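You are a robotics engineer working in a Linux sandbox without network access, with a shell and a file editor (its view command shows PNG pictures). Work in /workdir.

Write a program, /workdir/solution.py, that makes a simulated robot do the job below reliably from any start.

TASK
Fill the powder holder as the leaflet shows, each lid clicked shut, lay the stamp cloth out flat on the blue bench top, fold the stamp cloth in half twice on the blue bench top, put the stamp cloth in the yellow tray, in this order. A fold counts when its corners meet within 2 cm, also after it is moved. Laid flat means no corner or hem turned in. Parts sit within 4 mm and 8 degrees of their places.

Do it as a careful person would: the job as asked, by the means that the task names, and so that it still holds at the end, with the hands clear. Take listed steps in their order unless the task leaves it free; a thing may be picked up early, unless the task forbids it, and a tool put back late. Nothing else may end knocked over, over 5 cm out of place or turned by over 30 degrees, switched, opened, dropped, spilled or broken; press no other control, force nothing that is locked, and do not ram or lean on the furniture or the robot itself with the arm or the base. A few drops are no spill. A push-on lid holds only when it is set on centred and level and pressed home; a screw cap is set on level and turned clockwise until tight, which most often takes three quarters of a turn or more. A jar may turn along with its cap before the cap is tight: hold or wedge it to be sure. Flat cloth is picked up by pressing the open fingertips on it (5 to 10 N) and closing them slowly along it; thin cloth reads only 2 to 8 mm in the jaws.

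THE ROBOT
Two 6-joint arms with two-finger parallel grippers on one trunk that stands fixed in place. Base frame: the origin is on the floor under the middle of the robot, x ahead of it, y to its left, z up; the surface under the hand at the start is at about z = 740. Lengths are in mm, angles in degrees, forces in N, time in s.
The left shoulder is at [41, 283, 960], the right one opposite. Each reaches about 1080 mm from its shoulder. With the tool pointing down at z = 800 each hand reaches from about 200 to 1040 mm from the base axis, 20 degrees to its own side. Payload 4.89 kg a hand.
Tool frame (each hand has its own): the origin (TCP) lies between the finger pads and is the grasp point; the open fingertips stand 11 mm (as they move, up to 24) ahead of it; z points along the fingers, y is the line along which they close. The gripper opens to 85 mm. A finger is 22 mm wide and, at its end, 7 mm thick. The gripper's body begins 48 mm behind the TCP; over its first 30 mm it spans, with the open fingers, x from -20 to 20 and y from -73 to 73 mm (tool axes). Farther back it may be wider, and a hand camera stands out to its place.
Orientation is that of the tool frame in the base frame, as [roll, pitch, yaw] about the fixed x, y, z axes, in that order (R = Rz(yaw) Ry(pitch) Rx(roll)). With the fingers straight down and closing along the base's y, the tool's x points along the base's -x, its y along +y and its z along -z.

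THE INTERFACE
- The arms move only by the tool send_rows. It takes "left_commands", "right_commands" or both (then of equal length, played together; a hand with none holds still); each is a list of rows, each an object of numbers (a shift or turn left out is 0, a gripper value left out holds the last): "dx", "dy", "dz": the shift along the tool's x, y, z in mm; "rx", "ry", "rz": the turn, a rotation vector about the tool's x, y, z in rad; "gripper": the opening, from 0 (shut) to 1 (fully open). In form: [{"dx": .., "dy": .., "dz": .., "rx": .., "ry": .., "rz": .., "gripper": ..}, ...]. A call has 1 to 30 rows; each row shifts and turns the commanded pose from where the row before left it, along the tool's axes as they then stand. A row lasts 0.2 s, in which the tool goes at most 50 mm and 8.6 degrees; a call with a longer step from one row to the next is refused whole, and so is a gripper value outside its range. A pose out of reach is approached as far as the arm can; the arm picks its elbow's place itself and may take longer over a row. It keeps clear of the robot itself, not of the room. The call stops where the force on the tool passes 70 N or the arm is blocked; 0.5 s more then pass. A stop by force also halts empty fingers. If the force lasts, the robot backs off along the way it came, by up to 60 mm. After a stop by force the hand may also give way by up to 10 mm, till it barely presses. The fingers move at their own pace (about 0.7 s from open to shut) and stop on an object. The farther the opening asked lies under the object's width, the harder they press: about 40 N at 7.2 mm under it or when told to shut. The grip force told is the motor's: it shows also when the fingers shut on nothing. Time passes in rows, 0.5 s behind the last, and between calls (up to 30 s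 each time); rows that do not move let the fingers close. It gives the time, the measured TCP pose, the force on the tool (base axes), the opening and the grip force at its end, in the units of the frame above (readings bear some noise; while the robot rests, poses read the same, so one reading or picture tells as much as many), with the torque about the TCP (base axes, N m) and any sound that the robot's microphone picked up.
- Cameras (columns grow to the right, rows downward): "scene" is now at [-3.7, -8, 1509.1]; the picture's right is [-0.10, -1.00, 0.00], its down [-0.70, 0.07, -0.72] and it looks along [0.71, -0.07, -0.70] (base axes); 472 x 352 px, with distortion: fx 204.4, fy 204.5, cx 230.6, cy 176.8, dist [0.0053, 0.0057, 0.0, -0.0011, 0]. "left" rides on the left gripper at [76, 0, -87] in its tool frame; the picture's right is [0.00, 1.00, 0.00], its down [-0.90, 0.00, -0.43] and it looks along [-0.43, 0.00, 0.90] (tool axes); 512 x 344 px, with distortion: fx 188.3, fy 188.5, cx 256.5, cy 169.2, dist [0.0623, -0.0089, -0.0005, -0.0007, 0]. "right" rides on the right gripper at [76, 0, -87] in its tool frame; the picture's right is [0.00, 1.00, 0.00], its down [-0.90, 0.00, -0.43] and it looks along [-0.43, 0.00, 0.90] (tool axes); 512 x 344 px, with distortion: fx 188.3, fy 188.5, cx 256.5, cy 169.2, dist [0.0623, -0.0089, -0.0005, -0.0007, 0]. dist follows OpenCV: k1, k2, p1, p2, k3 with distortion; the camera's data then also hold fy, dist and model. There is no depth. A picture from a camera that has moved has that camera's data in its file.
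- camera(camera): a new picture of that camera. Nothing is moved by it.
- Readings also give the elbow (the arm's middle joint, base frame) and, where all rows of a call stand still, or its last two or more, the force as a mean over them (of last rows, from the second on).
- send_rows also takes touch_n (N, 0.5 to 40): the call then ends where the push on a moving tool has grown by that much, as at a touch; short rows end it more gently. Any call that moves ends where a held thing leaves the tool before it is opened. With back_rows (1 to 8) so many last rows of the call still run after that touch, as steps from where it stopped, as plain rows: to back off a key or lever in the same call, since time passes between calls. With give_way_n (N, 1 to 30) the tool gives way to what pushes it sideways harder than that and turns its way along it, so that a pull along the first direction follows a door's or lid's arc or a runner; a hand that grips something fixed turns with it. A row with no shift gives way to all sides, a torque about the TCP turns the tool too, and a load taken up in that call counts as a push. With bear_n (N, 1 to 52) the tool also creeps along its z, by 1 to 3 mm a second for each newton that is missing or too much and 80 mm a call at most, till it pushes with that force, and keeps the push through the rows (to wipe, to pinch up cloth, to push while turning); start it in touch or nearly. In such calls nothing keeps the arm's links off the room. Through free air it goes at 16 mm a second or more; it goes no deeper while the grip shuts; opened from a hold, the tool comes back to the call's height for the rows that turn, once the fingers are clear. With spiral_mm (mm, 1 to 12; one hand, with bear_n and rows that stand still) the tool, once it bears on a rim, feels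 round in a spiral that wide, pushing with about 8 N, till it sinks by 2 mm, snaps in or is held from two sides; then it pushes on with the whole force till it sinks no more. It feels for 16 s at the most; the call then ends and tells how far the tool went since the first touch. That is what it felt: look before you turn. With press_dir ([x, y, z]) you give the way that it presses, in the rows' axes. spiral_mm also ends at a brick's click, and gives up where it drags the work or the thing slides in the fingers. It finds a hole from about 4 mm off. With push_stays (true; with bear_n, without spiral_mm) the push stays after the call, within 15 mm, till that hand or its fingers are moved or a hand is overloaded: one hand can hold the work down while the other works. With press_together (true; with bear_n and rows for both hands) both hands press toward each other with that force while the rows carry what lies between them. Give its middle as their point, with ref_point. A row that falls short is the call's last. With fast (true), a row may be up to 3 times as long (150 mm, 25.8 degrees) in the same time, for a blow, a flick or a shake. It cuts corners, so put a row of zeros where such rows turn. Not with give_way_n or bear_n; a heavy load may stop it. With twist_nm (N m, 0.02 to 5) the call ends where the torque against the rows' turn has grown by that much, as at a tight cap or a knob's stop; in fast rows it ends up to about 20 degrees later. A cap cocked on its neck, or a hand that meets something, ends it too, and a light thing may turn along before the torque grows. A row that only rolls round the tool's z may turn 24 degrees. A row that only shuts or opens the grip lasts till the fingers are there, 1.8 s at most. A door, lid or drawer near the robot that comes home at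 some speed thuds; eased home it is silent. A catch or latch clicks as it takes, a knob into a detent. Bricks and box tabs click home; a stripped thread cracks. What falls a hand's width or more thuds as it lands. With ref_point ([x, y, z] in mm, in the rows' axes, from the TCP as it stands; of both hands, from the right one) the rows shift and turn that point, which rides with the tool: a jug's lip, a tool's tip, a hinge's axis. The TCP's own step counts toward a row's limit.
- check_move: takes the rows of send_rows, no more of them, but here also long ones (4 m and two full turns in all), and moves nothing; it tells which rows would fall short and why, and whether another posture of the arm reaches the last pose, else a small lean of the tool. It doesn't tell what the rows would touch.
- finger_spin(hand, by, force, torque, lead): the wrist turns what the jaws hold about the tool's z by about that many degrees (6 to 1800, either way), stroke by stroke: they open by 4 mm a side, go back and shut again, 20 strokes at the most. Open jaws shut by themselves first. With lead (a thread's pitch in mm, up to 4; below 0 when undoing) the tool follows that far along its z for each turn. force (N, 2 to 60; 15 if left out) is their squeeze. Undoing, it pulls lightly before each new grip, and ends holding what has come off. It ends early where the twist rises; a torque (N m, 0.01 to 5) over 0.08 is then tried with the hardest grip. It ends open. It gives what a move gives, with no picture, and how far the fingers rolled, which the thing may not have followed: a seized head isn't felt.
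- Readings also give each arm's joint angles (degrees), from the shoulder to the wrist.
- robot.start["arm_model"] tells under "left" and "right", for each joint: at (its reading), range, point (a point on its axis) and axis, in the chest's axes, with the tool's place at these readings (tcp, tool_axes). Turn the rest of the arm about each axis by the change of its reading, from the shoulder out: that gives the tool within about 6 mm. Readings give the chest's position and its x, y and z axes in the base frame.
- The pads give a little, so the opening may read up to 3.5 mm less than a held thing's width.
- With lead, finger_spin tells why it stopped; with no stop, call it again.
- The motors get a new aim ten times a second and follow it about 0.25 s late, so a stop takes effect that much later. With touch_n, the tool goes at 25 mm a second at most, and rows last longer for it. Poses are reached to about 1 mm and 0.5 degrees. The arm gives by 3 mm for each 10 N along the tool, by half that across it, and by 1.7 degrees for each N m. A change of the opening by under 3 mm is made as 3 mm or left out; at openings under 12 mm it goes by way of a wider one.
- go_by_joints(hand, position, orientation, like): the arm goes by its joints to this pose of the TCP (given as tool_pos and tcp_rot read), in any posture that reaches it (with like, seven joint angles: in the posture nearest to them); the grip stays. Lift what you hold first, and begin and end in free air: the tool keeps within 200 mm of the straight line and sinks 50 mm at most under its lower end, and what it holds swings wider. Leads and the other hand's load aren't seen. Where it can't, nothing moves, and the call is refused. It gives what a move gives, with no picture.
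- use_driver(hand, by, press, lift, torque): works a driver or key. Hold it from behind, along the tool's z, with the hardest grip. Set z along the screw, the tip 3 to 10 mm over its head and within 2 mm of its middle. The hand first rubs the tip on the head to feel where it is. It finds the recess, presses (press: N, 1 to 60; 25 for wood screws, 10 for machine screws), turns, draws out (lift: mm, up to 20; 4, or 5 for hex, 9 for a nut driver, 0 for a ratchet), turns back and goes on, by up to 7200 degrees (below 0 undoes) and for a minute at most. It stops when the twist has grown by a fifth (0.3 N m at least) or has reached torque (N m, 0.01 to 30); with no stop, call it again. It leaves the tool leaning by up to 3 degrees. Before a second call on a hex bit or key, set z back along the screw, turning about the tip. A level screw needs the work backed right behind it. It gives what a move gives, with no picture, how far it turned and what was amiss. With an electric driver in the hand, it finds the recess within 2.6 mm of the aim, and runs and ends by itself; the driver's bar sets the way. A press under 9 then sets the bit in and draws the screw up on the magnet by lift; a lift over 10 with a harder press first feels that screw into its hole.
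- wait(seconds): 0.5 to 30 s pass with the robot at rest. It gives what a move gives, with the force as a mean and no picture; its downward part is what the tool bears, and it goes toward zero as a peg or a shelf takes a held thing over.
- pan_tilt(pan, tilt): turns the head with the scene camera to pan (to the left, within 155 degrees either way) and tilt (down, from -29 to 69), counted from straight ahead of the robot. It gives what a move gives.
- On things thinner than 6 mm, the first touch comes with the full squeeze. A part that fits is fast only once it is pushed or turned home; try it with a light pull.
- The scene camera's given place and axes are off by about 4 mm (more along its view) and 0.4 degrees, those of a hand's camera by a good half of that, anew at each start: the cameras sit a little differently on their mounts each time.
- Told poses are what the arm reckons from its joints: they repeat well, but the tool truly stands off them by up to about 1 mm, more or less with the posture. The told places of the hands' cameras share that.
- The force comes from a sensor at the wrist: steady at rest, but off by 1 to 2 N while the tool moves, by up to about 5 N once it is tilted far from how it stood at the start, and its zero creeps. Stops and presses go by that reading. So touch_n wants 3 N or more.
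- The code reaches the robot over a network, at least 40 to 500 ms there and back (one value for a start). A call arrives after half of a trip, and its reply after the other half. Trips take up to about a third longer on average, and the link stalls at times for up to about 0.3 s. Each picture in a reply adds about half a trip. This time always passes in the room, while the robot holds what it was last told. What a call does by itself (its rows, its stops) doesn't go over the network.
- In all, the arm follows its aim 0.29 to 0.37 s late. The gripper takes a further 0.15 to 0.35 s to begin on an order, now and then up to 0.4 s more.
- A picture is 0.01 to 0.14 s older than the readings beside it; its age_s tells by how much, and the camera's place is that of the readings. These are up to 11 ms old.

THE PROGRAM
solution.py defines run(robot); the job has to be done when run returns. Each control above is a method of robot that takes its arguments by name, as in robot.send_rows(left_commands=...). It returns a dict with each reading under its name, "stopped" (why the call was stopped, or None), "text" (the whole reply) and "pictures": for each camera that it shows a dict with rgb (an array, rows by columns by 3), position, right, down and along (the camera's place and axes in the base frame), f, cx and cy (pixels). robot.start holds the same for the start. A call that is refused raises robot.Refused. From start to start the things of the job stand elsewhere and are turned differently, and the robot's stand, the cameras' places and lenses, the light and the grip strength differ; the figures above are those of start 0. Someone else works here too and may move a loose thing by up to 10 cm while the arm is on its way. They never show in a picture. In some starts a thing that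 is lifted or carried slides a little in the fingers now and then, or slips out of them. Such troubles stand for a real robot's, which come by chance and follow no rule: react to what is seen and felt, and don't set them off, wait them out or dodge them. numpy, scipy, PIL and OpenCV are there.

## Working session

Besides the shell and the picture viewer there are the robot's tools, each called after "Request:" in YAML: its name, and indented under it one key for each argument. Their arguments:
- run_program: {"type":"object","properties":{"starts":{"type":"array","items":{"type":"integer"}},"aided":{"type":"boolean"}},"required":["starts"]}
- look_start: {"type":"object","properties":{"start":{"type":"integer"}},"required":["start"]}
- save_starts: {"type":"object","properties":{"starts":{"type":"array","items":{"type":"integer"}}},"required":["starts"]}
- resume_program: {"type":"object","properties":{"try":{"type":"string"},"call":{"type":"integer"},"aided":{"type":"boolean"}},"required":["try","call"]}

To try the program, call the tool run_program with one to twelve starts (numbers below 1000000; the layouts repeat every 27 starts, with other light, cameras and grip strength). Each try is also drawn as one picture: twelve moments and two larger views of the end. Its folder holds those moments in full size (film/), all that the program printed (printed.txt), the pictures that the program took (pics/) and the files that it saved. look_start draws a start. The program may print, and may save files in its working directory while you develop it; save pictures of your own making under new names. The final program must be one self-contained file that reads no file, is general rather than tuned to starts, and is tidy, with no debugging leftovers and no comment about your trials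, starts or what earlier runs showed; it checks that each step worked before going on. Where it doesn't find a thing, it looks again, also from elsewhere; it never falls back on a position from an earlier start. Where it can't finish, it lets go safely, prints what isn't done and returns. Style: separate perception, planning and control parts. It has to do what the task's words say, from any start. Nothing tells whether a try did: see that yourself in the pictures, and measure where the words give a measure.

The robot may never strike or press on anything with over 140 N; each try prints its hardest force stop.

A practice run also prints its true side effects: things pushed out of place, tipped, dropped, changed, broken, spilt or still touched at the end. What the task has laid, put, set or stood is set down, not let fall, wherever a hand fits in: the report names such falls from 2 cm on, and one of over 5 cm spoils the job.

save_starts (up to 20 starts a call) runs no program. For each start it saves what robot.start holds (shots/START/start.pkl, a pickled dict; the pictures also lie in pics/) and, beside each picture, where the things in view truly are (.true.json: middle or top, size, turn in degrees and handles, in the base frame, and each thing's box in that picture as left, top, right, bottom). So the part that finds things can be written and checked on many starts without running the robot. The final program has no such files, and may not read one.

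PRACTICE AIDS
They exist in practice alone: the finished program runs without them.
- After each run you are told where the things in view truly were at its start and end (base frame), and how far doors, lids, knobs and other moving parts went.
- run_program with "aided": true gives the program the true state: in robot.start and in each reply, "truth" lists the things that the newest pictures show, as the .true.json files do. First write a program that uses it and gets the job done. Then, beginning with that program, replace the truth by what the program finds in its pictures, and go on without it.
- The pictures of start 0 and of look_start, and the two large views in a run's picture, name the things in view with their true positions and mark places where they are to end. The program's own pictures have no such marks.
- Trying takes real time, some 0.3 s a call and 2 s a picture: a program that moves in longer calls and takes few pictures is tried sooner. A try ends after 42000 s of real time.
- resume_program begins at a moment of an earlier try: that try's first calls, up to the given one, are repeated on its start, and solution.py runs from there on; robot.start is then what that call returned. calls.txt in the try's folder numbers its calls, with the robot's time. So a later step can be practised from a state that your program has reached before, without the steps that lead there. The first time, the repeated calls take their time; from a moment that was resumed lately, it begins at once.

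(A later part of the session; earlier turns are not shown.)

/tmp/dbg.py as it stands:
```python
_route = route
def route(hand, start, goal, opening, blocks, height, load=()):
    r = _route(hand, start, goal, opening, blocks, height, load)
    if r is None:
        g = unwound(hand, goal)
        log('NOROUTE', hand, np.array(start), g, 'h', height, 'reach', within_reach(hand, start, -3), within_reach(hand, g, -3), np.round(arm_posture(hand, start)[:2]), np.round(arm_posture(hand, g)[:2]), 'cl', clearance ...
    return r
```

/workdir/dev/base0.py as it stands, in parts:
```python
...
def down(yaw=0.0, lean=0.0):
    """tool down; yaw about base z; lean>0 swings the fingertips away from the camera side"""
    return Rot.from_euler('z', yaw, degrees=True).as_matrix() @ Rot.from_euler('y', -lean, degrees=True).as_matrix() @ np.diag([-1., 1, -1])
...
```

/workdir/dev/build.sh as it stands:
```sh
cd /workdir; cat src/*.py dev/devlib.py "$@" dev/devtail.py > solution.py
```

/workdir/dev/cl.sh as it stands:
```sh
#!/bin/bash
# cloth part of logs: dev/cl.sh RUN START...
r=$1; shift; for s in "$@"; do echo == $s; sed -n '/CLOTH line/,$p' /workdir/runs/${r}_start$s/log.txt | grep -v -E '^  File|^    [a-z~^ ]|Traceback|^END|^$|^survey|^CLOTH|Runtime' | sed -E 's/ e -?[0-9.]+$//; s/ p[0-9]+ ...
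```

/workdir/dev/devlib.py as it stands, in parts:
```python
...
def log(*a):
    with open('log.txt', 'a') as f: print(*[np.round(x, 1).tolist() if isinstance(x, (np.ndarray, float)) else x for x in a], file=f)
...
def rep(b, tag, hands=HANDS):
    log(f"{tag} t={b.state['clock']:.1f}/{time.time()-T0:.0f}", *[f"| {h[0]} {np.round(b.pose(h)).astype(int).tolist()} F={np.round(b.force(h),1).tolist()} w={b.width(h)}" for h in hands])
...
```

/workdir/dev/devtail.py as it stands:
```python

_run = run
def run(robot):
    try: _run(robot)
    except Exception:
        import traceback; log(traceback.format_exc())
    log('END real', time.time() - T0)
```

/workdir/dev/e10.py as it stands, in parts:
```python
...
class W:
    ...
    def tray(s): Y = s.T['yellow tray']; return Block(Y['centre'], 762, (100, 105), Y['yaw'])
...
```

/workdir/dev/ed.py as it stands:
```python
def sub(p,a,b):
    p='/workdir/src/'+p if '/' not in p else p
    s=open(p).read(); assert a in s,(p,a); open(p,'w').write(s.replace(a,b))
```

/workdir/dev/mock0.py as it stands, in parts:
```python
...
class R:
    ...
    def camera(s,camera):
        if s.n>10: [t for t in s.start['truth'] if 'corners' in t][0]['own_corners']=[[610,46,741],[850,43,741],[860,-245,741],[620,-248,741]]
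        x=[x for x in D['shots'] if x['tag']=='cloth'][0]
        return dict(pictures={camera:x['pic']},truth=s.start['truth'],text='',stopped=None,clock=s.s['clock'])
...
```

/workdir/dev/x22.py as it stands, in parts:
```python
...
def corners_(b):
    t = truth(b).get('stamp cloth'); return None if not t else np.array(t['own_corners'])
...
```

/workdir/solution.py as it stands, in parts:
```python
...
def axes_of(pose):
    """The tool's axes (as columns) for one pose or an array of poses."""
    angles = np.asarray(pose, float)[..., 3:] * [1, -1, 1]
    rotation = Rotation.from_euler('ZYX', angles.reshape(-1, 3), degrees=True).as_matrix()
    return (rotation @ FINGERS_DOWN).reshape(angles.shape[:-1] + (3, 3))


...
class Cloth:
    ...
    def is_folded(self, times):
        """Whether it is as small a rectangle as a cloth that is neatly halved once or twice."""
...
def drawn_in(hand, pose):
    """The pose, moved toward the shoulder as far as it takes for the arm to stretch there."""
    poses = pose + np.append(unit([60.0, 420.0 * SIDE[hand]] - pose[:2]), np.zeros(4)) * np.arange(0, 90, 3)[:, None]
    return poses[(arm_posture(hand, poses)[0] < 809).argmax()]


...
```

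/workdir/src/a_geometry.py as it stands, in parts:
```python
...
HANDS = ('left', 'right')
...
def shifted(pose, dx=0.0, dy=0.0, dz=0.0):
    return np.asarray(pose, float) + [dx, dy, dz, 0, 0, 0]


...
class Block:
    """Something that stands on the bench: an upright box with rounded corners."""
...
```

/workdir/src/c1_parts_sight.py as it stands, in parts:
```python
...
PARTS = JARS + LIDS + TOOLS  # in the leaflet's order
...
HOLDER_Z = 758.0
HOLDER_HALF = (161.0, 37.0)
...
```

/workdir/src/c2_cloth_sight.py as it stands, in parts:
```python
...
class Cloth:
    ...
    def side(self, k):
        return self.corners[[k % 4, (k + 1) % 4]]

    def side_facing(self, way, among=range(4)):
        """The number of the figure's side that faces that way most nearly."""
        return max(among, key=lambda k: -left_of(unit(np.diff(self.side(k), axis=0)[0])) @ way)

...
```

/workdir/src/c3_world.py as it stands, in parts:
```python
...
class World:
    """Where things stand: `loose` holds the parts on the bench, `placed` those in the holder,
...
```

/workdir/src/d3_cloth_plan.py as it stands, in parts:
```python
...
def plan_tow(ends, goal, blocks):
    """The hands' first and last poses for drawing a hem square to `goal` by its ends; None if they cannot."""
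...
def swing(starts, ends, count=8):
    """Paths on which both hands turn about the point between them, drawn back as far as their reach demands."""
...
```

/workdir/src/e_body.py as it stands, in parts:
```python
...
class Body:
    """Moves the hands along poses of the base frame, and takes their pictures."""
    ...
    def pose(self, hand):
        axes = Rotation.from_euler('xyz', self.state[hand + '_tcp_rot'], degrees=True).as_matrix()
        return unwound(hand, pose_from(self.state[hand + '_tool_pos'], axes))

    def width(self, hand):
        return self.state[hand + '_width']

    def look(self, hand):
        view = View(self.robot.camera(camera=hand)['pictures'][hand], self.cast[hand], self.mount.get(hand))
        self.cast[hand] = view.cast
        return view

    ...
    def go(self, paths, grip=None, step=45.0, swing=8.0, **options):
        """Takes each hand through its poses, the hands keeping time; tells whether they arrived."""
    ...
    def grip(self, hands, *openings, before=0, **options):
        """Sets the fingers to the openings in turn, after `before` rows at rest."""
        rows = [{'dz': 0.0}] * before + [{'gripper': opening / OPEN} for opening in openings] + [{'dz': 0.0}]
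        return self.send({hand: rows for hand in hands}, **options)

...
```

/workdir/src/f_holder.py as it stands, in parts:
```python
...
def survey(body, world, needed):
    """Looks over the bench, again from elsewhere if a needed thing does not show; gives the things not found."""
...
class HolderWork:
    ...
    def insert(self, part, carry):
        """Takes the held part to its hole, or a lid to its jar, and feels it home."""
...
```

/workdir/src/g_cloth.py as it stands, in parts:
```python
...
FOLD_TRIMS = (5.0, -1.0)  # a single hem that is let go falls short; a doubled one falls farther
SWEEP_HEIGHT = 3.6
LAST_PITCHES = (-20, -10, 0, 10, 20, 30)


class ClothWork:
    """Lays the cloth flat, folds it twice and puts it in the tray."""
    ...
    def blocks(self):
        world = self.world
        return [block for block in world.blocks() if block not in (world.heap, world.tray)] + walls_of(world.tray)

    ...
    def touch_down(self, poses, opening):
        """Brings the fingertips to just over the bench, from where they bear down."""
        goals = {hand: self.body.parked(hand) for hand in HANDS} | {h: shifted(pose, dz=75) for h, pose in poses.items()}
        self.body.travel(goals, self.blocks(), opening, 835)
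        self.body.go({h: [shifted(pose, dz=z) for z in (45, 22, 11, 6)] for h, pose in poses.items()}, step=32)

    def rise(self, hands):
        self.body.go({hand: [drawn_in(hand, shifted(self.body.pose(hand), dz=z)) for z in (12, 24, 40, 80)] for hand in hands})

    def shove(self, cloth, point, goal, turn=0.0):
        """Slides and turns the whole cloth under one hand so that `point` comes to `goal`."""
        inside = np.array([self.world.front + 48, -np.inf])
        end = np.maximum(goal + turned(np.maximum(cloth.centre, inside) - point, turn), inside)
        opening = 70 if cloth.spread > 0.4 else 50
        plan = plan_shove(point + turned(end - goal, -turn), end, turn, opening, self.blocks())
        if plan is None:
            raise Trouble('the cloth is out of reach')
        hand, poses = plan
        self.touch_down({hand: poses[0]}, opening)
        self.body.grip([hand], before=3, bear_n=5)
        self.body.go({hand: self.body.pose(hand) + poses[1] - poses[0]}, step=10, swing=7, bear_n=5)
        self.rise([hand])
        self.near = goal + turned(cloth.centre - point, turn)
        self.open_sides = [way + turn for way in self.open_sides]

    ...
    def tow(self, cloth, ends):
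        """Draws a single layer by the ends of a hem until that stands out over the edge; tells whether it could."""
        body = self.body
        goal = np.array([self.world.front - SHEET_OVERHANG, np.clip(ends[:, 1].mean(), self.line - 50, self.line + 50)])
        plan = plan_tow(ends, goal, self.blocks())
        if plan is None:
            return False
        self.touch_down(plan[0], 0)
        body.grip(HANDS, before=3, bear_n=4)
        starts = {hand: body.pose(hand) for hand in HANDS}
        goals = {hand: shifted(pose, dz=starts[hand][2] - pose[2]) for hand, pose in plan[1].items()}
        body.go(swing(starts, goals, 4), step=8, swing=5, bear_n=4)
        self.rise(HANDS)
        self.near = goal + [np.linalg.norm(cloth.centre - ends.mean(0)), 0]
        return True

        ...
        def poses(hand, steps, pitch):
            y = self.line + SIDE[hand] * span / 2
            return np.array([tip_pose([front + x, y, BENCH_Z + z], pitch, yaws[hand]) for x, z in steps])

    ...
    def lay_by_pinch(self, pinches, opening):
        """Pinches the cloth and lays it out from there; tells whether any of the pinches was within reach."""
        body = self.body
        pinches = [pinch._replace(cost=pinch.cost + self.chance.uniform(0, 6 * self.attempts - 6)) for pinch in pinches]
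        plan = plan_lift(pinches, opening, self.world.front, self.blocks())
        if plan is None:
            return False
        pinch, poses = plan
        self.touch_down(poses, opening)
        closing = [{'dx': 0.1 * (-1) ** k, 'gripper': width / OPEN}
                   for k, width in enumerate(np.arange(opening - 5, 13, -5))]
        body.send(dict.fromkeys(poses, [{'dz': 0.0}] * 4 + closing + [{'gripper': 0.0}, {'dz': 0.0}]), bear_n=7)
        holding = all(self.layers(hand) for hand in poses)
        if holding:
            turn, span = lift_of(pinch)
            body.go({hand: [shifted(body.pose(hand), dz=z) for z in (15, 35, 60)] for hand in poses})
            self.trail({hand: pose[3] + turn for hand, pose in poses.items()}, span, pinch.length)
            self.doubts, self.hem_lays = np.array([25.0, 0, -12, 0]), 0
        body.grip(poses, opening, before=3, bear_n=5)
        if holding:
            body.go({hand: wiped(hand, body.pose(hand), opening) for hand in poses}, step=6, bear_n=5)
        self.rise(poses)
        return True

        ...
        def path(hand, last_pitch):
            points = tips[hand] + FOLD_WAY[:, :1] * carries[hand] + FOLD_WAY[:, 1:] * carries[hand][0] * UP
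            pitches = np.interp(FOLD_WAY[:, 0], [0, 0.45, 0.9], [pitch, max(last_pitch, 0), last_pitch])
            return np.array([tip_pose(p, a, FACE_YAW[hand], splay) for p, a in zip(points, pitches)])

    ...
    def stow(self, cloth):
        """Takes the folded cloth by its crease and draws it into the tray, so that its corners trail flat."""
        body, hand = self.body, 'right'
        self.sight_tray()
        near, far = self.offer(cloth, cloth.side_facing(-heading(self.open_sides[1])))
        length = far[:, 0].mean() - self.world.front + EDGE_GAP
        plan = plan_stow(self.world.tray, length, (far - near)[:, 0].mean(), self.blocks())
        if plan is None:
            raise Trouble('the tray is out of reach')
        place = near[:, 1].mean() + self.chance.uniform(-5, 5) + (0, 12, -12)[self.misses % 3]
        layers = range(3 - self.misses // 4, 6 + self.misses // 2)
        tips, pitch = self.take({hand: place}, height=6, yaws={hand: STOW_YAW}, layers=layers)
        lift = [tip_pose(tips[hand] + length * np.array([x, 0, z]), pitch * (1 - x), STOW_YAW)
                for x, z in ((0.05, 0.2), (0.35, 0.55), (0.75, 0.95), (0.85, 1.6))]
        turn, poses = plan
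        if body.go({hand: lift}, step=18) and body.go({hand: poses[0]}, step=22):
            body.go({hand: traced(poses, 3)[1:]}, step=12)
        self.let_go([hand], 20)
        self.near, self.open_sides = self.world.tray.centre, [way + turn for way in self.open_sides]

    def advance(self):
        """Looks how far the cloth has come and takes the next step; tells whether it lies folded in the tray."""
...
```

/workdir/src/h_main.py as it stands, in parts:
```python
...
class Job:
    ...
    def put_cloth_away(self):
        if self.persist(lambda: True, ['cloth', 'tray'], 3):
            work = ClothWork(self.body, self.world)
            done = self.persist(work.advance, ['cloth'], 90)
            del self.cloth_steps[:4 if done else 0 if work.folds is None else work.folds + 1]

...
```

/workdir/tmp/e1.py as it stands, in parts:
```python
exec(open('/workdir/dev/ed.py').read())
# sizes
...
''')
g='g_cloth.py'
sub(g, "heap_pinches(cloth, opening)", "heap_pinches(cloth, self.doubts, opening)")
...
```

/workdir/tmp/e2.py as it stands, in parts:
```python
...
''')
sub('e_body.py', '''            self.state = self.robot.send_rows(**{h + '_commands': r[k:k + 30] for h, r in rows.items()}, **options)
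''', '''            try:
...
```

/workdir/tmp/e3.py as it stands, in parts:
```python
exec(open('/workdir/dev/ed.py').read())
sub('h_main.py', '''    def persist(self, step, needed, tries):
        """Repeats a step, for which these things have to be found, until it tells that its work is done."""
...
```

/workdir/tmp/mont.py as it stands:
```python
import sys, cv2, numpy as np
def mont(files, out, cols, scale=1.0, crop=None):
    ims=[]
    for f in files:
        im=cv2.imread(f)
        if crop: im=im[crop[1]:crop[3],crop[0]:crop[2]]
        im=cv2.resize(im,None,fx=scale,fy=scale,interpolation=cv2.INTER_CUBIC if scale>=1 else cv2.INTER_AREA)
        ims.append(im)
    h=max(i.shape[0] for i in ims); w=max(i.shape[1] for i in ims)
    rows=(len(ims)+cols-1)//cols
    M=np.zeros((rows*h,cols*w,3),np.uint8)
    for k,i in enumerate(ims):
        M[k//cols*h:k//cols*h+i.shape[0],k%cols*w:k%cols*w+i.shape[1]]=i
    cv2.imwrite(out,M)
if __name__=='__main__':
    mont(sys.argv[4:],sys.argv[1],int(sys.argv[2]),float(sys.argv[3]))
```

```bash
cd /workdir && cp tmp/solution_026.py solution.py; for s in 674 675; do echo $s; awk 'NR%8==1' runs/027_start$s/log.txt; tail -1 runs/027_start$s/log.txt; done
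```

```text
674
31 [0.2, -0.3, -0.4] [0.0, -0.1, 0.1] 23
275 [0.4, 0.2, -0.5] [0.0, -0.3, -0.4] 209
520 [-0.7, -0.2, -0.3] [0.3, 0.0, -0.6] 401
765 [-0.1, 0.2, -0.1] [0.3, -0.5, -1.1] 593
1010 [0.2, -0.8, -0.5] [-0.2, -0.2, -0.5] 787
1254 [-0.2, -0.6, 0.2] [-0.3, 0.3, -0.1] 982
1499 [-0.1, -0.3, 0.2] [0.0, 0.0, -0.2] 1177
1744 [-0.2, -0.8, 0.8] [0.4, 0.0, -0.2] 1367
1927 [0.3, -1.0, 0.1] [-0.2, 0.2, 0.0] 1510
675
31 [-0.2, -0.2, 0.1] [0.0, 0.1, 0.2] 23
275 [-0.4, 0.0, 0.2] [0.2, 0.0, -0.1] 204
520 [-0.5, -0.4, -0.2] [-0.2, 0.4, -0.1] 389
765 [-0.5, -0.4, -0.4] [-0.2, 1.1, 0.6] 579
1010 [-0.4, -0.3, -0.8] [0.1, 0.7, 0.2] 766
1255 [-0.7, -0.2, -0.7] [-0.2, 0.4, 0.6] 954
1500 [-0.9, -0.3, -0.6] [-0.3, 0.6, 0.4] 1142
1745 [-0.8, 0.3, -0.7] [-0.3, 0.2, 0.9] 1330
1990 [-0.7, 0.0, -0.7] [0.0, 0.4, 1.0] 1520
1990 [-0.7, 0.0, -0.7] [0.0, 0.4, 1.0] 1520
```

```bash
cd /workdir
python3 - <<'E'
import glob, os
d = '/workdir/runs/026_start675'
calls = [l.split() for l in open(d + '/calls.txt') if l[0].isdigit()]
cams = [c for c in calls if c[3] == 'camera']
pics = sorted(int(os.path.basename(f).split('_')[0]) for f in glob.glob(d + '/pics/*.png')); pics = [p for p in pics if p]
print(len(cams), len(pics))
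for p, c in zip(pics, cams):
    if 1270 < p < 1302: print(p, c)
E
cat > dev/y1.py <<'E'

def run(robot):
    body, world = Body(robot), World()
    world.placed = list(PARTS)
    log('joints', body.state['left_joint angles'], body.state['right_joint angles'])
    rep(body, 'start')
    log(survey(body, world, ['cloth', 'tray']))
    work = ClothWork(body, world)
    def corners():
        p = robot.camera(camera='scene'); t = {t['name']: t for t in p.get('truth', [])}.get('stamp cloth')
        return None if t is None else np.array(t['own_corners'])
    def look():
        c = work.look(); p = robot.camera(camera='left'); t = {t['name']: t for t in p.get('truth', [])}.get('stamp cloth')
        q = np.array(t['own_corners']); return c, q
    cloth, q = look()
    for force, dy in TESTS:
        ends = cloth.side(cloth.side_facing([-1, 0]))
        plan = plan_tow(ends, np.array([ends[:, 0].mean(), ends[:, 1].mean() + dy]), work.blocks())
        log('TEST', force, dy, 'ends', ends.round(), 'corners', q.round().astype(int).tolist())
        work.touch_down(plan[0], 0); rep(body, ' over')
        body.grip(HANDS, before=3, bear_n=force); rep(body, ' bear')
        log('   z', [round(body.pose(h)[2], 1) for h in HANDS])
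        starts = {hand: body.pose(hand) for hand in HANDS}
        goals = {hand: shifted(pose, dz=starts[hand][2] - pose[2]) for hand, pose in plan[1].items()}
        ok = body.go(swing(starts, goals, 4), step=8, swing=5, bear_n=force); rep(body, f' towed {ok}')
        log('   z', [round(body.pose(h)[2], 1) for h in HANDS], body.state['left_joint angles'], body.state['right_joint angles'])
        work.rise(HANDS); rep(body, ' up')
        cloth, q2 = look()
        log('  moved', (q2 - q).round().astype(int).tolist()); q = q2
TESTS = ((4, 25), (4, -25), (6, 25), (6, -25), (8, 25), (8, -25))
E
bash dev/build.sh dev/y1.py; python3 -c "import solution"; grep -n "resume" dev/*.py | head -3
```

```text
260 260
1273 ['1198', '2632.2', 's', 'camera']
1279 ['1204', '2643.6', 's', 'camera']
1286 ['1211', '2657.0', 's', 'camera']
1293 ['1218', '2670.6', 's', 'camera']
1300 ['1225', '2684.2', 's', 'camera']
dev/x23.py:1:# ---- resume just before the stow
```

```bash
cd /workdir && sed -i "s/body.state\['left_joint angles'\], body.state\['right_joint angles'\]/[(k, v) for k, v in body.state.items() if 'joint' in k]/g" dev/y1.py && bash dev/build.sh dev/y1.py && python3 -c "import solution" && sed -n '1208,1212p' runs/026_start675/calls.txt
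```

```text
1208 2652.4 s send_rows
1209 2653.9 s send_rows
1210 2656.9 s send_rows
1211 2657.0 s camera
1212 2661.2 s send_rows
```

Request:
resume_program:
  try: "026_start675"
  call: 1210
  aided: true

```text
start 675: the program ran to its end; ended at 2657 s after 0 calls; force stops 0; side effects: none; picture: runs/028_start675/film.png
truly, at the start (base frame, mm): powder holder middle [955.0, -74.0, 749.0], turned -79.0 degrees; champagne powder jar middle [674.0, 254.0, 757.0], turned 85.0 degrees; white powder jar middle [888.0, 189.0, 757.0], turned -171.0 degrees; teal powder jar middle [818.0, 186.0, 757.0], turned -174.0 degrees; ruby powder jar middle [852.0, 288.0, 757.0], turned -60.0 degrees; anti static dabber middle [742.0, 183.0, 776.0], turned -162.0 degrees; powder brush middle [639.0, 392.0, 776.0], turned 37.0 degrees; gold jar lid middle [897.0, 397.0, 746.0], turned -177.0 degrees; white jar lid middle [772.0, 82.0, 746.0], turned 94.0 degrees; teal jar lid middle [707.0, 441.0, 746.0], turned -73.0 degrees; red jar lid middle [770.0, 259.0, 746.0], turned 154.0 degrees; stamp cloth middle [747.0, -94.0, 753.0], its own corners [[764.0, -11.0, 741.0], [824.0, -54.0, 741.0], [821.0, -214.0, 741.0], [594.0, -141.0, 741.0]], 45% lying open; blue bench top top [869.0, -75.0, 740.0], turned -90.0 degrees
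truly, at the end (base frame, mm): powder holder middle [1016.0, -152.0, 749.0], turned -111.0 degrees; champagne powder jar middle [1070.0, -34.0, 762.0], turned 70.0 degrees; white powder jar middle [1049.0, -89.0, 762.0], turned 173.0 degrees; teal powder jar middle [1028.0, -142.0, 762.0], turned 162.0 degrees; ruby powder jar middle [1007.0, -196.0, 762.0], turned -90.0 degrees; anti static dabber middle [988.0, -242.0, 781.0], turned 167.0 degrees; powder brush middle [971.0, -282.0, 781.0], turned -16.0 degrees; gold jar lid middle [1070.0, -34.0, 778.0], turned 167.0 degrees; white jar lid middle [1049.0, -89.0, 778.0], turned 85.0 degrees; teal jar lid middle [1028.0, -142.0, 778.0], turned -82.0 degrees; red jar lid middle [1007.0, -196.0, 778.0], turned 123.0 degrees; stamp cloth middle [711.0, 20.0, 741.0], its own corners [[596.0, -132.0, 743.0], [842.0, -121.0, 743.0], [828.0, 172.0, 745.0], [584.0, 160.0, 735.0]], 100% lying open; blue bench top top [869.0, -75.0, 740.0], turned -90.0 degrees; cloth tray top [895.0, -431.0, 744.0], turned -95.0 degrees; yellow tray middle [895.0, -431.0, 751.0], turned -95.0 degrees
```

```bash
cd /workdir; cat runs/028*/log.txt | cut -c1-260
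```

```text
joints [('left_joint angles', [21.9, 35.1, 0.0, 58.6, 93.7, 89.9, 21.9]), ('right_joint angles', [-22.9, 8.6, 0.0, 113.3, 122.1, 90.1, -22.9]), ("left joints allow a turn about the tool's z of", [190.0, -150.0]), ("right joints allow a turn about the tool's z 
start t=2656.9/6328 | l [692, 20, 1040, 0, 0, 0] F=[-1.2, -0.3, -0.5] w=85.0 | r [570, -490, 931, 0, 0, 0] F=[0.2, 1.1, 2.0] w=85.0
Traceback (most recent call last):
  File "solution.py", line 1936, in run
    try: _run(robot)
         ~~~~^^^^^^^
  File "solution.py", line 1909, in run
    log(survey(body, world, ['cloth', 'tray']))
        ~~~~~~^^^^^^^^^^^^^^^^^^^^^^^^^^^^^^^^
  File "solution.py", line 1254, in survey
    body.travel({hand: [x, y * SIDE[hand], z, yaw, lean, 0] for hand in HANDS}, world.blocks(), OPEN)
                                                                                ~~~~~~~~~~~~^^
  File "solution.py", line 642, in blocks
    return self.surroundings(without) + self.contents(without) + [self.holder] * bool(self.holder)
                                        ~~~~~~~~~~~~~^^^^^^^^^
  File "solution.py", line 638, in contents
    return [Block(self.seat(part), part.seat + part.height + 1, radius=max(part.width / 2, part.disc + 1))
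                  ~~~~~~~~~^^^^^^
  File "solution.py", line 628, in seat
    return at_height(self.holder.at(HOLES[part.hole]), part.seat)
                     ^^^^^^^^^^^^^^
AttributeError: 'NoneType' object has no attribute 'at'

END real 6328.5
```

```bash
cd /workdir && python3 - <<'E'
s = open('dev/y1.py').read()
s = s.replace("    world.placed = list(PARTS)\n", "    world.holder = Block((1016, -152), HOLDER_Z, HOLDER_HALF, -111); world.placed = list(PARTS)\n")
s = s.replace("    log('joints', [(k, v) for k, v in body.state.items() if 'joint' in k])\n", "")
s = s.replace(", [(k, v) for k, v in body.state.items() if 'joint' in k])", ")")
open('dev/y1.py', 'w').write(s)
E
bash dev/build.sh dev/y1.py && python3 -c "import solution"
```

```text
(no output)
```

Request:
resume_program:
  try: "026_start675"
  call: 1210
  aided: true

```text
start 675: the program ran to its end; ended at 2758 s after 60 calls; force stops 0; side effects: none; picture: runs/029_start675/film.png
truly, at the start (base frame, mm): powder holder middle [955.0, -74.0, 749.0], turned -79.0 degrees; champagne powder jar middle [674.0, 254.0, 757.0], turned 85.0 degrees; white powder jar middle [888.0, 189.0, 757.0], turned -171.0 degrees; teal powder jar middle [818.0, 186.0, 757.0], turned -174.0 degrees; ruby powder jar middle [852.0, 288.0, 757.0], turned -60.0 degrees; anti static dabber middle [742.0, 183.0, 776.0], turned -162.0 degrees; powder brush middle [639.0, 392.0, 776.0], turned 37.0 degrees; gold jar lid middle [897.0, 397.0, 746.0], turned -177.0 degrees; white jar lid middle [772.0, 82.0, 746.0], turned 94.0 degrees; teal jar lid middle [707.0, 441.0, 746.0], turned -73.0 degrees; red jar lid middle [770.0, 259.0, 746.0], turned 154.0 degrees; stamp cloth middle [747.0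, -94.0, 753.0], its own corners [[764.0, -11.0, 741.0], [824.0, -54.0, 741.0], [821.0, -214.0, 741.0], [594.0, -141.0, 741.0]], 45% lying open; blue bench top top [869.0, -75.0, 740.0], turned -90.0 degrees
truly, at the end (base frame, mm): powder holder middle [1016.0, -152.0, 749.0], turned -111.0 degrees; champagne powder jar middle [1070.0, -34.0, 762.0], turned 70.0 degrees; white powder jar middle [1049.0, -89.0, 762.0], turned 173.0 degrees; teal powder jar middle [1028.0, -142.0, 762.0], turned 162.0 degrees; anti static dabber middle [988.0, -242.0, 781.0], turned 167.0 degrees; powder brush middle [971.0, -282.0, 781.0], turned -16.0 degrees; gold jar lid middle [1070.0, -34.0, 778.0], turned 167.0 degrees; white jar lid middle [1049.0, -89.0, 778.0], turned 85.0 degrees; teal jar lid middle [1028.0, -142.0, 778.0], turned -82.0 degrees; red jar lid middle [1007.0, -196.0, 778.0], turned 123.0 degrees; stamp cloth middle [700.0, 30.0, 741.0], its own corners [[582.0, -122.0, 740.0], [830.0, -110.0, 743.0], [819.0, 180.0, 744.0], [578.0, 169.0, 733.0]], 100% lying open; blue bench top top [869.0, -75.0, 740.0], turned -90.0 degrees; cloth tray top [895.0, -431.0, 744.0], turned -95.0 degrees; yellow tray middle [895.0, -431.0, 751.0], turned -95.0 degrees
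```

```bash
cd /workdir; cat runs/029*/log.txt | cut -c1-200; cp tmp/solution_026.py solution.py
```

```text
start t=2656.9/1 | l [692, 20, 1040, 0, 0, 0] F=[-1.2, -0.3, -0.5] w=85.0 | r [570, -490, 931, 0, 0, 0] F=[0.2, 1.1, 2.0] w=85.0
[]
TEST 4 25 ends [[578.0, 162.0], [591.0, -132.0]] corners [[596, -132, 743], [842, -121, 743], [828, 172, 745], [584, 160, 735]]
 over t=2680.3/22 | l [625, 136, 770, 2, 0, 0] F=[-1.5, 0.3, -0.3] w=0.0 | r [636, -102, 770, 3, 0, 0] F=[0.1, 0.8, 2.5] w=0.0
 bear t=2681.9/24 | l [625, 136, 766, 2, 0, 0] F=[-3.5, -0.1, 6.5] w=0.0 | r [636, -102, 769, 3, 0, 0] F=[0.1, 1.4, 2.1] w=0.0
   z [np.float64(765.6), np.float64(769.3)]
 towed True t=2683.4/27 | l [630, 158, 766, 0, 0, 0] F=[-1.7, -1.9, 4.3] w=0.0 | r [630, -79, 766, 0, 0, 0] F=[0.4, 0.6, 1.6] w=0.0
   z [np.float64(765.6), np.float64(766.4)]
 up t=2684.9/29 | l [630, 160, 844, 0, 0, 0] F=[-1.3, -0.2, -1.5] w=0.0 | r [630, -79, 847, 0, 0, 0] F=[0.3, 0.6, 1.7] w=0.0
  moved [[-14, 24, -4], [-13, 8, 0], [7, 6, 0], [5, 25, 5]]
TEST 4 -25 ends [[585.0, 187.0], [579.0, -109.0]] corners [[582, -108, 739], [829, -113, 743], [835, 178, 745], [589, 185, 740]]
 over t=2694.0/35 | l [630, 158, 769, -1, 0, 0] F=[-1.7, -0.1, -0.8] w=0.0 | r [625, -83, 770, -2, 0, 0] F=[0.1, 0.7, 2.0] w=0.0
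 bear t=2695.5/37 | l [631, 158, 766, -1, 0, 0] F=[-2.7, 0.0, 5.7] w=0.0 | r [625, -83, 768, -2, 0, 0] F=[0.6, 0.6, 2.0] w=0.0
   z [np.float64(765.6), np.float64(767.7)]
 towed True t=2697.0/41 | l [628, 134, 766, 0, 0, 0] F=[-0.7, 0.5, 3.3] w=0.0 | r [628, -106, 766, 0, 0, 0] F=[0.2, 1.5, 3.4] w=0.0
   z [np.float64(765.8), np.float64(765.8)]
 up t=2698.6/43 | l [627, 134, 843, 0, 0, 0] F=[-0.8, -0.3, -1.4] w=0.0 | r [627, -107, 846, 0, 0, 0] F=[0.2, 0.9, 1.4] w=0.0
  moved [[1, -2, 0], [0, 0, 0], [-6, 3, -1], [-4, -25, -3]]
TEST 6 25 ends [[586.0, 162.0], [578.0, -111.0]] corners [[583, -110, 739], [829, -113, 743], [829, 181, 744], [585, 160, 737]]
 over t=2709.4/50 | l [632, 134, 770, -2, 0, 0] F=[-1.7, -0.2, -0.4] w=0.0 | r [625, -85, 771, -2, 0, 0] F=[0.1, 0.6, 2.6] w=0.0
 bear t=2710.9/53 | l [632, 134, 766, -2, 0, 0] F=[-3.3, 1.0, 8.6] w=0.0 | r [624, -85, 767, -2, 0, 0] F=[0.4, 0.8, 2.2] w=0.0
   z [np.float64(765.6), np.float64(767.1)]
 towed True t=2712.4/58 | l [628, 158, 765, 0, 0, 0] F=[-0.3, -2.6, 6.8] w=0.0 | r [628, -58, 766, 0, 0, 0] F=[-0.3, -0.7, 6.7] w=0.0
   z [np.float64(765.4), np.float64(765.5)]
 up t=2713.9/61 | l [628, 159, 842, 0, 0, 0] F=[-0.9, -0.4, -1.0] w=0.0 | r [628, -57, 843, 0, 0, 0] F=[-0.1, 0.7, 1.5] w=0.0
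  moved [[0, 15, 6], [-1, 12, 0], [-1, 11, 1], [-2, 27, -3]]
TEST 6 -25 ends [[580.0, 191.0], [580.0, -96.0]] corners [[583, -95, 745], [828, -101, 743], [828, 192, 745], [583, 187, 734]]
 over t=2722.8/67 | l [627, 163, 770, 0, 0, 0] F=[-0.9, -0.3, -0.7] w=0.0 | r [627, -67, 770, 0, 0, 0] F=[0.1, 0.7, 2.3] w=0.0
 bear t=2724.3/70 | l [627, 163, 766, 0, 0, 0] F=[-3.2, 0.0, 9.2] w=0.0 | r [626, -67, 767, 0, 0, 0] F=[0.1, 0.7, 2.1] w=0.0
   z [np.float64(765.5), np.float64(766.8)]
 towed True t=2725.9/74 | l [626, 137, 766, 0, 0, 0] F=[-1.5, 1.2, 5.4] w=0.0 | r [626, -93, 766, 0, 0, 0] F=[0.0, 1.6, 4.0] w=0.0
   z [np.float64(765.5), np.float64(765.6)]
 up t=2727.4/76 | l [626, 138, 843, 0, 0, 0] F=[-1.4, -0.2, -0.8] w=0.0 | r [626, -93, 844, 0, 0, 0] F=[0.4, 0.6, 1.4] w=0.0
  moved [[1, -25, -4], [4, -7, 0], [-8, -9, -1], [-4, -19, -1]]
TEST 8 25 ends [[573.0, 170.0], [582.0, -122.0]] corners [[584, -120, 741], [832, -108, 743], [820, 183, 744], [579, 168, 733]]
 over t=2736.5/83 | l [620, 143, 770, 2, 0, 0] F=[-1.0, -0.3, -1.0] w=0.0 | r [627, -93, 770, 2, 0, 0] F=[0.5, 1.1, 2.8] w=0.0
 bear t=2738.0/86 | l [620, 143, 766, 2, 0, 0] F=[-3.8, 0.9, 9.3] w=0.0 | r [627, -93, 766, 2, 0, 0] F=[0.0, 0.6, 3.7] w=0.0
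   z [np.float64(765.6), np.float64(765.8)]
 towed True t=2739.5/91 | l [624, 165, 766, 1, 0, 0] F=[-1.8, -3.0, 7.8] w=0.0 | r [624, -69, 766, 0, 0, 0] F=[0.9, -1.3, 8.5] w=0.0
   z [np.float64(765.6), np.float64(765.5)]
 up t=2741.1/94 | l [623, 166, 842, 0, 0, 0] F=[-0.9, -0.7, -0.8] w=0.0 | r [623, -69, 843, 0, 0, 0] F=[0.2, 0.3, 1.4] w=0.0
  moved [[-5, 22, 3], [-7, 7, 0], [7, 9, 1], [4, 23, 0]]
TEST 8 -25 ends [[577.0, 193.0], [576.0, -98.0]] corners [[579, -98, 744], [825, -101, 743], [827, 192, 745], [583, 191, 733]]
 over t=2750.1/100 | l [624, 165, 770, 0, 0, 0] F=[-1.1, -0.1, -0.3] w=0.0 | r [622, -70, 770, 0, 0, 0] F=[0.1, 1.3, 2.1] w=0.0
 bear t=2751.7/103 | l [624, 165, 766, 0, 0, 0] F=[-4.6, 0.5, 11.3] w=0.0 | r [622, -70, 766, 0, 0, 0] F=[0.7, 1.2, 3.2] w=0.0
   z [np.float64(765.6), np.float64(765.7)]
 towed True t=2753.2/106 | l [623, 142, 766, 0, 0, 0] F=[-1.6, 2.3, 8.5] w=0.0 | r [624, -94, 766, 0, 0, 0] F=[0.4, 2.7, 7.9] w=0.0
   z [np.float64(765.5), np.float64(765.5)]
 up t=2754.7/109 | l [623, 140, 842, 0, 0, 0] F=[-1.4, -0.2, -1.0] w=0.0 | r [624, -95, 843, 0, 0, 0] F=[0.6, 0.9, 2.2] w=0.0
  moved [[3, -24, -4], [5, -9, 0], [-8, -12, -1], [-5, -22, 0]]
END real 111.5
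```

```bash
cd /workdir && python3 - <<'E'
exec(open('/workdir/dev/ed.py').read())
sub('e_body.py', """    def look(self, hand):
""", """    def push(self, hand):
        \"\"\"The force that is read along the fingers.\"\"\"
        return float(-axes_of(self.pose(hand))[:, 2] @ self.state[hand + '_contact_force'])

    def look(self, hand):
""")
sub('g_cloth.py', '''        """Brings the fingertips to just over the bench, from where they bear down."""''',
 '''        """Brings the fingertips to just over the bench; gives the push read in free air, which presses have to add."""''')
sub('g_cloth.py', """        self.body.go({h: [shifted(pose, dz=z) for z in (45, 22, 11, 6)] for h, pose in poses.items()}, step=32)
""", """        zero = max(0.0, *map(self.body.push, poses))
        self.body.go({h: [shifted(pose, dz=z) for z in (45, 22, 11, 6)] for h, pose in poses.items()}, step=32)
        return zero
""")
sub('g_cloth.py', """        self.touch_down({hand: poses[0]}, opening)
        self.body.grip([hand], before=3, bear_n=5)
        self.body.go({hand: self.body.pose(hand) + poses[1] - poses[0]}, step=10, swing=7, bear_n=5)""",
"""        force = DRAG_FORCE + self.touch_down({hand: poses[0]}, opening)
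        self.body.grip([hand], before=5, bear_n=force)
        self.body.go({hand: self.body.pose(hand) + poses[1] - poses[0]}, step=10, swing=7, bear_n=force)""")
sub('g_cloth.py', """        self.touch_down(plan[0], 0)
        body.grip(HANDS, before=3, bear_n=4)""", """        force = DRAG_FORCE + self.touch_down(plan[0], 0)
        body.grip(HANDS, before=5, bear_n=force)""")
sub('g_cloth.py', "step=8, swing=5, bear_n=4)", "step=8, swing=5, bear_n=force)")
sub('g_cloth.py', """        self.touch_down(poses, opening)
        closing""", """        zero = self.touch_down(poses, opening)
        closing""")
sub('g_cloth.py', "{'dz': 0.0}]), bear_n=7)", "{'dz': 0.0}]), bear_n=PINCH_FORCE + zero)")
sub('g_cloth.py', "body.grip(poses, opening, before=3, bear_n=5)", "body.grip(poses, opening, before=3, bear_n=DRAG_FORCE + zero)")
sub('g_cloth.py', "for hand in poses}, step=6, bear_n=5)", "for hand in poses}, step=6, bear_n=DRAG_FORCE + zero)")
sub('g_cloth.py', "SWEEP_HEIGHT = 3.6\n", "SWEEP_HEIGHT = 3.6\nDRAG_FORCE, PINCH_FORCE = 5.0, 7.0\n")
sub('g_cloth.py', "(0.75, 0.95), (0.85, 1.6))]", "(0.75, 0.95), (0.85, 1.9))]")
sub('g_cloth.py', """        if body.go({hand: lift}, step=18) and body.go({hand: poses[0]}, step=22):""",
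"""        above_parts = drawn_in(hand, shifted(poses[0], dz=28))
        if body.go({hand: lift}, step=18) and body.go({hand: [above_parts, poses[0]]}, step=22):""")
sub('h_main.py', "['cloth'], 90)", "['cloth'], 140)")
E
cat > dev/y2.py <<'E'
# ---- resume at a flat cloth: fold, stow, and stop after the look that follows the first stow
def run(robot):
    body, world = Body(robot), World()
    world.holder = Block((1016, -152), HOLDER_Z, HOLDER_HALF, -111); world.placed = list(PARTS)
    survey(body, world, ['cloth', 'tray'])
    work = ClothWork(body, world); work.chance = np.random.default_rng(SEED); work.line += work.chance.uniform(-10, 10)
    work.folds = 0
    if SIDEWAYS:
        c = work.look(); work.shove(c, c.centre, c.centre + [45, 0]); c = work.look()
        work.attempts = 1; work.doubts = np.array([25.0, -25, 25, 25]); work.folds = None
    for _ in range(14):
        try:
            if work.advance(): break
        except Trouble: pass
        if NOW.get('step') == 'stow' and np.linalg.norm(work.near - world.tray.centre) < 1:
            c = work.look(); log('RESULT', c.is_folded(2)); break
E
echo "SEED = 1; SIDEWAYS = False" > dev/seed.py
bash dev/build.sh dev/trace.py dev/trace2.py dev/dbg.py dev/x22.py && (SKIP=1 TMO=200 N=1 timeout 420 dev/dry.sh 0 12); tail -2 /tmp/mock/start0/log.txt | cut -c1-100; tail -2 /tmp/mock/start12/log.txt | cut -c1-100; bash dev/build.sh dev/trace.py dev/trace2.py dev/x22.py dev/y2.py dev/seed.py; python3 -c "import solution"
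```

```text
0 calls 94 pics 20 clock 231 cpu 14 placed 10
12 calls 94 pics 20 clock 226 cpu 14 placed 10
DONE
END real 13.9
DONE
END real 14.3
```

Request:
resume_program:
  try: "026_start675"
  call: 1210
  aided: true

```text
start 675: the program ran to its end; ended at 2835 s after 80 calls; force stops 0; side effects: none; picture: runs/030_start675/film.png
truly, at the start (base frame, mm): powder holder middle [955.0, -74.0, 749.0], turned -79.0 degrees; champagne powder jar middle [674.0, 254.0, 757.0], turned 85.0 degrees; white powder jar middle [888.0, 189.0, 757.0], turned -171.0 degrees; teal powder jar middle [818.0, 186.0, 757.0], turned -174.0 degrees; ruby powder jar middle [852.0, 288.0, 757.0], turned -60.0 degrees; anti static dabber middle [742.0, 183.0, 776.0], turned -162.0 degrees; powder brush middle [639.0, 392.0, 776.0], turned 37.0 degrees; gold jar lid middle [897.0, 397.0, 746.0], turned -177.0 degrees; white jar lid middle [772.0, 82.0, 746.0], turned 94.0 degrees; teal jar lid middle [707.0, 441.0, 746.0], turned -73.0 degrees; red jar lid middle [770.0, 259.0, 746.0], turned 154.0 degrees; stamp cloth middle [747.0, -94.0, 753.0], its own corners [[764.0, -11.0, 741.0], [824.0, -54.0, 741.0], [821.0, -214.0, 741.0], [594.0, -141.0, 741.0]], 45% lying open; blue bench top top [869.0, -75.0, 740.0], turned -90.0 degrees
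truly, at the end (base frame, mm): powder holder middle [1016.0, -152.0, 749.0], turned -111.0 degrees; champagne powder jar middle [1070.0, -34.0, 762.0], turned 70.0 degrees; white powder jar middle [1049.0, -89.0, 762.0], turned 173.0 degrees; teal powder jar middle [1028.0, -142.0, 762.0], turned 162.0 degrees; ruby powder jar middle [1007.0, -196.0, 762.0], turned -90.0 degrees; anti static dabber middle [988.0, -242.0, 781.0], turned 167.0 degrees; powder brush middle [971.0, -282.0, 781.0], turned -16.0 degrees; gold jar lid middle [1070.0, -34.0, 778.0], turned 167.0 degrees; white jar lid middle [1049.0, -89.0, 778.0], turned 85.0 degrees; teal jar lid middle [1028.0, -142.0, 778.0], turned -82.0 degrees; red jar lid middle [1007.0, -196.0, 778.0], turned 123.0 degrees; stamp cloth middle [887.0, -435.0, 749.0], its own corners [[968.0, -390.0, 747.0], [960.0, -385.0, 748.0], [948.0, -371.0, 745.0], [968.0, -397.0, 749.0]], 28% lying open; blue bench top top [869.0, -75.0, 740.0], turned -90.0 degrees; cloth tray top [895.0, -431.0, 744.0], turned -95.0 degrees; yellow tray middle [895.0, -431.0, 751.0], turned -95.0 degrees
```

```bash
cd /workdir; bash dev/cl.sh 030 675
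```

```text
== 675
L00 t2674 0.989 [292,246,294,243] g8 | [[-4,-132,3],[242,-121,3],[228,172,5],[-16,160,-5]] o1 h8 d [246,293,244,292,382,381]
FOLD
L01 t2688 0.986 [291,244,294,243] g7 | [[-15,-131,1],[233,-126,3],[228,166,4],[-16,160,-5]] o1 h8 d [248,292,244,291,383,379]
  take 65 [1.8,1.8] [4,7]
  end [215,147,9,-10,1.8] [221,-109,9,-11,1.8]
L02 t2709 0.497 [293,122,299,121] g6 | [[231,-126,6],[238,-126,4],[232,166,4],[223,166,7]] o0.51 h15 d [7,292,9,292,292,292]
FOLD
  shove [-193,-156] 91
L03 t2722 0.486 [287,119,295,123] g7 | [[268,71,6],[268,78,4],[-20,88,-4],[-21,78,-1]] o0.51 h15 d [7,288,10,289,288,289]
  take 65 [2.8,2.4] [4,7]
  end [251,54,11,-11,2.8] [241,-20,9,-11,2.4]
L04 t2746 0.253 [149,125,146,124] g4 | [[279,70,4],[279,77,4],[272,72,5],[275,62,5]] o0.27 h25 d [7,8,10,9,7,15]
  ledge 8
STOW
  shove [-156,-5] 0
L05 t2766 0.252 [147,125,146,124] g4 | [[124,66,4],[124,73,4],[118,68,5],[121,58,5]] o0.26 h26 d [7,7,10,8,6,15]
  entry -6 len 126 147 [-96,-0,30] [-96,-0,18]
   TROUBLE ('the fingers have no good hold of the cloth',)  pic 13
L06 t2785 0.251 [148,124,145,124] g3 | [[124,66,4],[124,73,3],[117,68,5],[121,58,5]] o0.26 h27 d [7,8,10,8,7,15]
  ledge 8
STOW
  shove [-7,0] 0
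L07 t2800 0.247 [145,124,145,124] g4 | [[120,66,4],[120,73,3],[112,68,5],[116,58,5]] o0.26 h27 d [7,9,10,9,8,15]
  entry -5 len 121 145 [-95,-0,30] [-95,-0,28]
  take 65 [3.1] [5]
   hang [[1,39],[-5,43],[5,58],[13,34]] [-135,-129,-106,-131] 3.1
   laid [[123,47],[115,51],[101,64],[124,40]] [-10,-9,-12,-7] 3.1
  end [243,-425,17,-28,3.1]
L08 t2834 0.250 [159,115,143,134] g23 | [[368,-390,7],[360,-385,8],[348,-371,5],[368,-397,9]] o0.28 h26 d [9,18,33,7,27,14]
RESULT False
```

```bash
cd /workdir && cat > dev/y3.py <<'E'
# ---- pictures and widths round each closing of the stow's take
_grip = Body.grip
def grip_(self, hands, *o, **k):
    watch = NOW.get('step') == 'stow' and o and o[-1] == 0
    def shot(tag):
        self.look('right'); N.append(0); cv2.imwrite(f'g_{len(N):02d}_{tag}.png', self.pic['rgb'][..., ::-1])
    if watch and len(o) == 1: shot('open')
    r = _grip(self, hands, *o, **k)
    if watch: shot('shut'); log('   shut', self.width('right'), self.state['right_grip_force'], corners_(self).round().astype(int).tolist() if corners_(self) is not None else None)
    return r
Body.grip = grip_
_hang = hang_
def hang_(s, tag):
    _hang(s, tag); N.append(0); cv2.imwrite(f'g_{len(N):02d}_{tag}.png', s.body.pic['rgb'][..., ::-1])
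E
bash dev/build.sh dev/trace.py dev/trace2.py dev/x22.py dev/y3.py dev/y2.py dev/seed.py; python3 -c "import solution"
```

```text
(no output)
```

Request:
resume_program:
  try: "026_start675"
  call: 1210
  aided: true

```text
start 675: the program ran to its end; ended at 2801 s after 65 calls; force stops 0; side effects: none; picture: runs/031_start675/film.png
truly, at the start (base frame, mm): powder holder middle [955.0, -74.0, 749.0], turned -79.0 degrees; champagne powder jar middle [674.0, 254.0, 757.0], turned 85.0 degrees; white powder jar middle [888.0, 189.0, 757.0], turned -171.0 degrees; teal powder jar middle [818.0, 186.0, 757.0], turned -174.0 degrees; ruby powder jar middle [852.0, 288.0, 757.0], turned -60.0 degrees; anti static dabber middle [742.0, 183.0, 776.0], turned -162.0 degrees; powder brush middle [639.0, 392.0, 776.0], turned 37.0 degrees; gold jar lid middle [897.0, 397.0, 746.0], turned -177.0 degrees; white jar lid middle [772.0, 82.0, 746.0], turned 94.0 degrees; teal jar lid middle [707.0, 441.0, 746.0], turned -73.0 degrees; red jar lid middle [770.0, 259.0, 746.0], turned 154.0 degrees; stamp cloth middle [747.0, -94.0, 753.0], its own corners [[764.0, -11.0, 741.0], [824.0, -54.0, 741.0], [821.0, -214.0, 741.0], [594.0, -141.0, 741.0]], 45% lying open; blue bench top top [869.0, -75.0, 740.0], turned -90.0 degrees
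truly, at the end (base frame, mm): powder holder middle [1016.0, -152.0, 749.0], turned -111.0 degrees; champagne powder jar middle [1070.0, -34.0, 762.0], turned 70.0 degrees; white powder jar middle [1049.0, -89.0, 762.0], turned 173.0 degrees; teal powder jar middle [1028.0, -142.0, 762.0], turned 162.0 degrees; ruby powder jar middle [1007.0, -196.0, 762.0], turned -90.0 degrees; anti static dabber middle [988.0, -242.0, 781.0], turned 167.0 degrees; powder brush middle [971.0, -282.0, 781.0], turned -16.0 degrees; gold jar lid middle [1070.0, -34.0, 778.0], turned 167.0 degrees; white jar lid middle [1049.0, -89.0, 778.0], turned 85.0 degrees; teal jar lid middle [1028.0, -142.0, 778.0], turned -82.0 degrees; red jar lid middle [1007.0, -196.0, 778.0], turned 123.0 degrees; stamp cloth middle [887.0, -429.0, 748.0], its own corners [[963.0, -377.0, 748.0], [961.0, -374.0, 748.0], [959.0, -374.0, 749.0], [963.0, -385.0, 749.0]], 26% lying open; blue bench top top [869.0, -75.0, 740.0], turned -90.0 degrees; cloth tray top [895.0, -431.0, 744.0], turned -95.0 degrees; yellow tray middle [895.0, -431.0, 751.0], turned -95.0 degrees
```

```bash
cd /workdir; bash dev/cl.sh 031 675 | sed -n '/STOW/,$p'; ls runs/031_start675/g_*; python3 - <<'E'
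import sys, glob; sys.path.insert(0, '/workdir/tmp')
from mont import mont
mont(sorted(glob.glob('/workdir/runs/031_start675/g_*.png'))[:8], '/workdir/tmp/a.png', 4, 1.6, (136, 60, 376, 300))
E
```

```text
STOW
  shove [-156,3] 3
L05 t2764 0.257 [145,127,151,125] g8 | [[123,73,4],[120,78,4],[121,72,5],[125,63,4]] o0.26 h28 d [5,6,9,10,2,15]
  entry -6 len 128 148 [-96,-0,30] [-96,0,18]
   shut 4.5 37.3 [[722,73,744],[719,78,744],[719,73,746],[724,63,744]]
  take 65 [4.5] [5]
   hang [[-5,49],[-13,50],[6,56],[9,47]] [-135,-134,-125,-133] 3.8
   laid [[121,62],[119,64],[116,64],[122,54]] [-9,-9,-8,-8] 3.8
  end [238,-426,17,-18,3.8]
L06 t2801 0.244 [149,120,143,122] g7 | [[363,-377,8],[361,-374,8],[359,-374,9],[363,-385,9]] o0.26 h24 d [3,2,11,8,5,11]
RESULT True
runs/031_start675/g_02_open.png
runs/031_start675/g_03_shut.png
runs/031_start675/g_04_hang.png
runs/031_start675/g_05_laid.png
```

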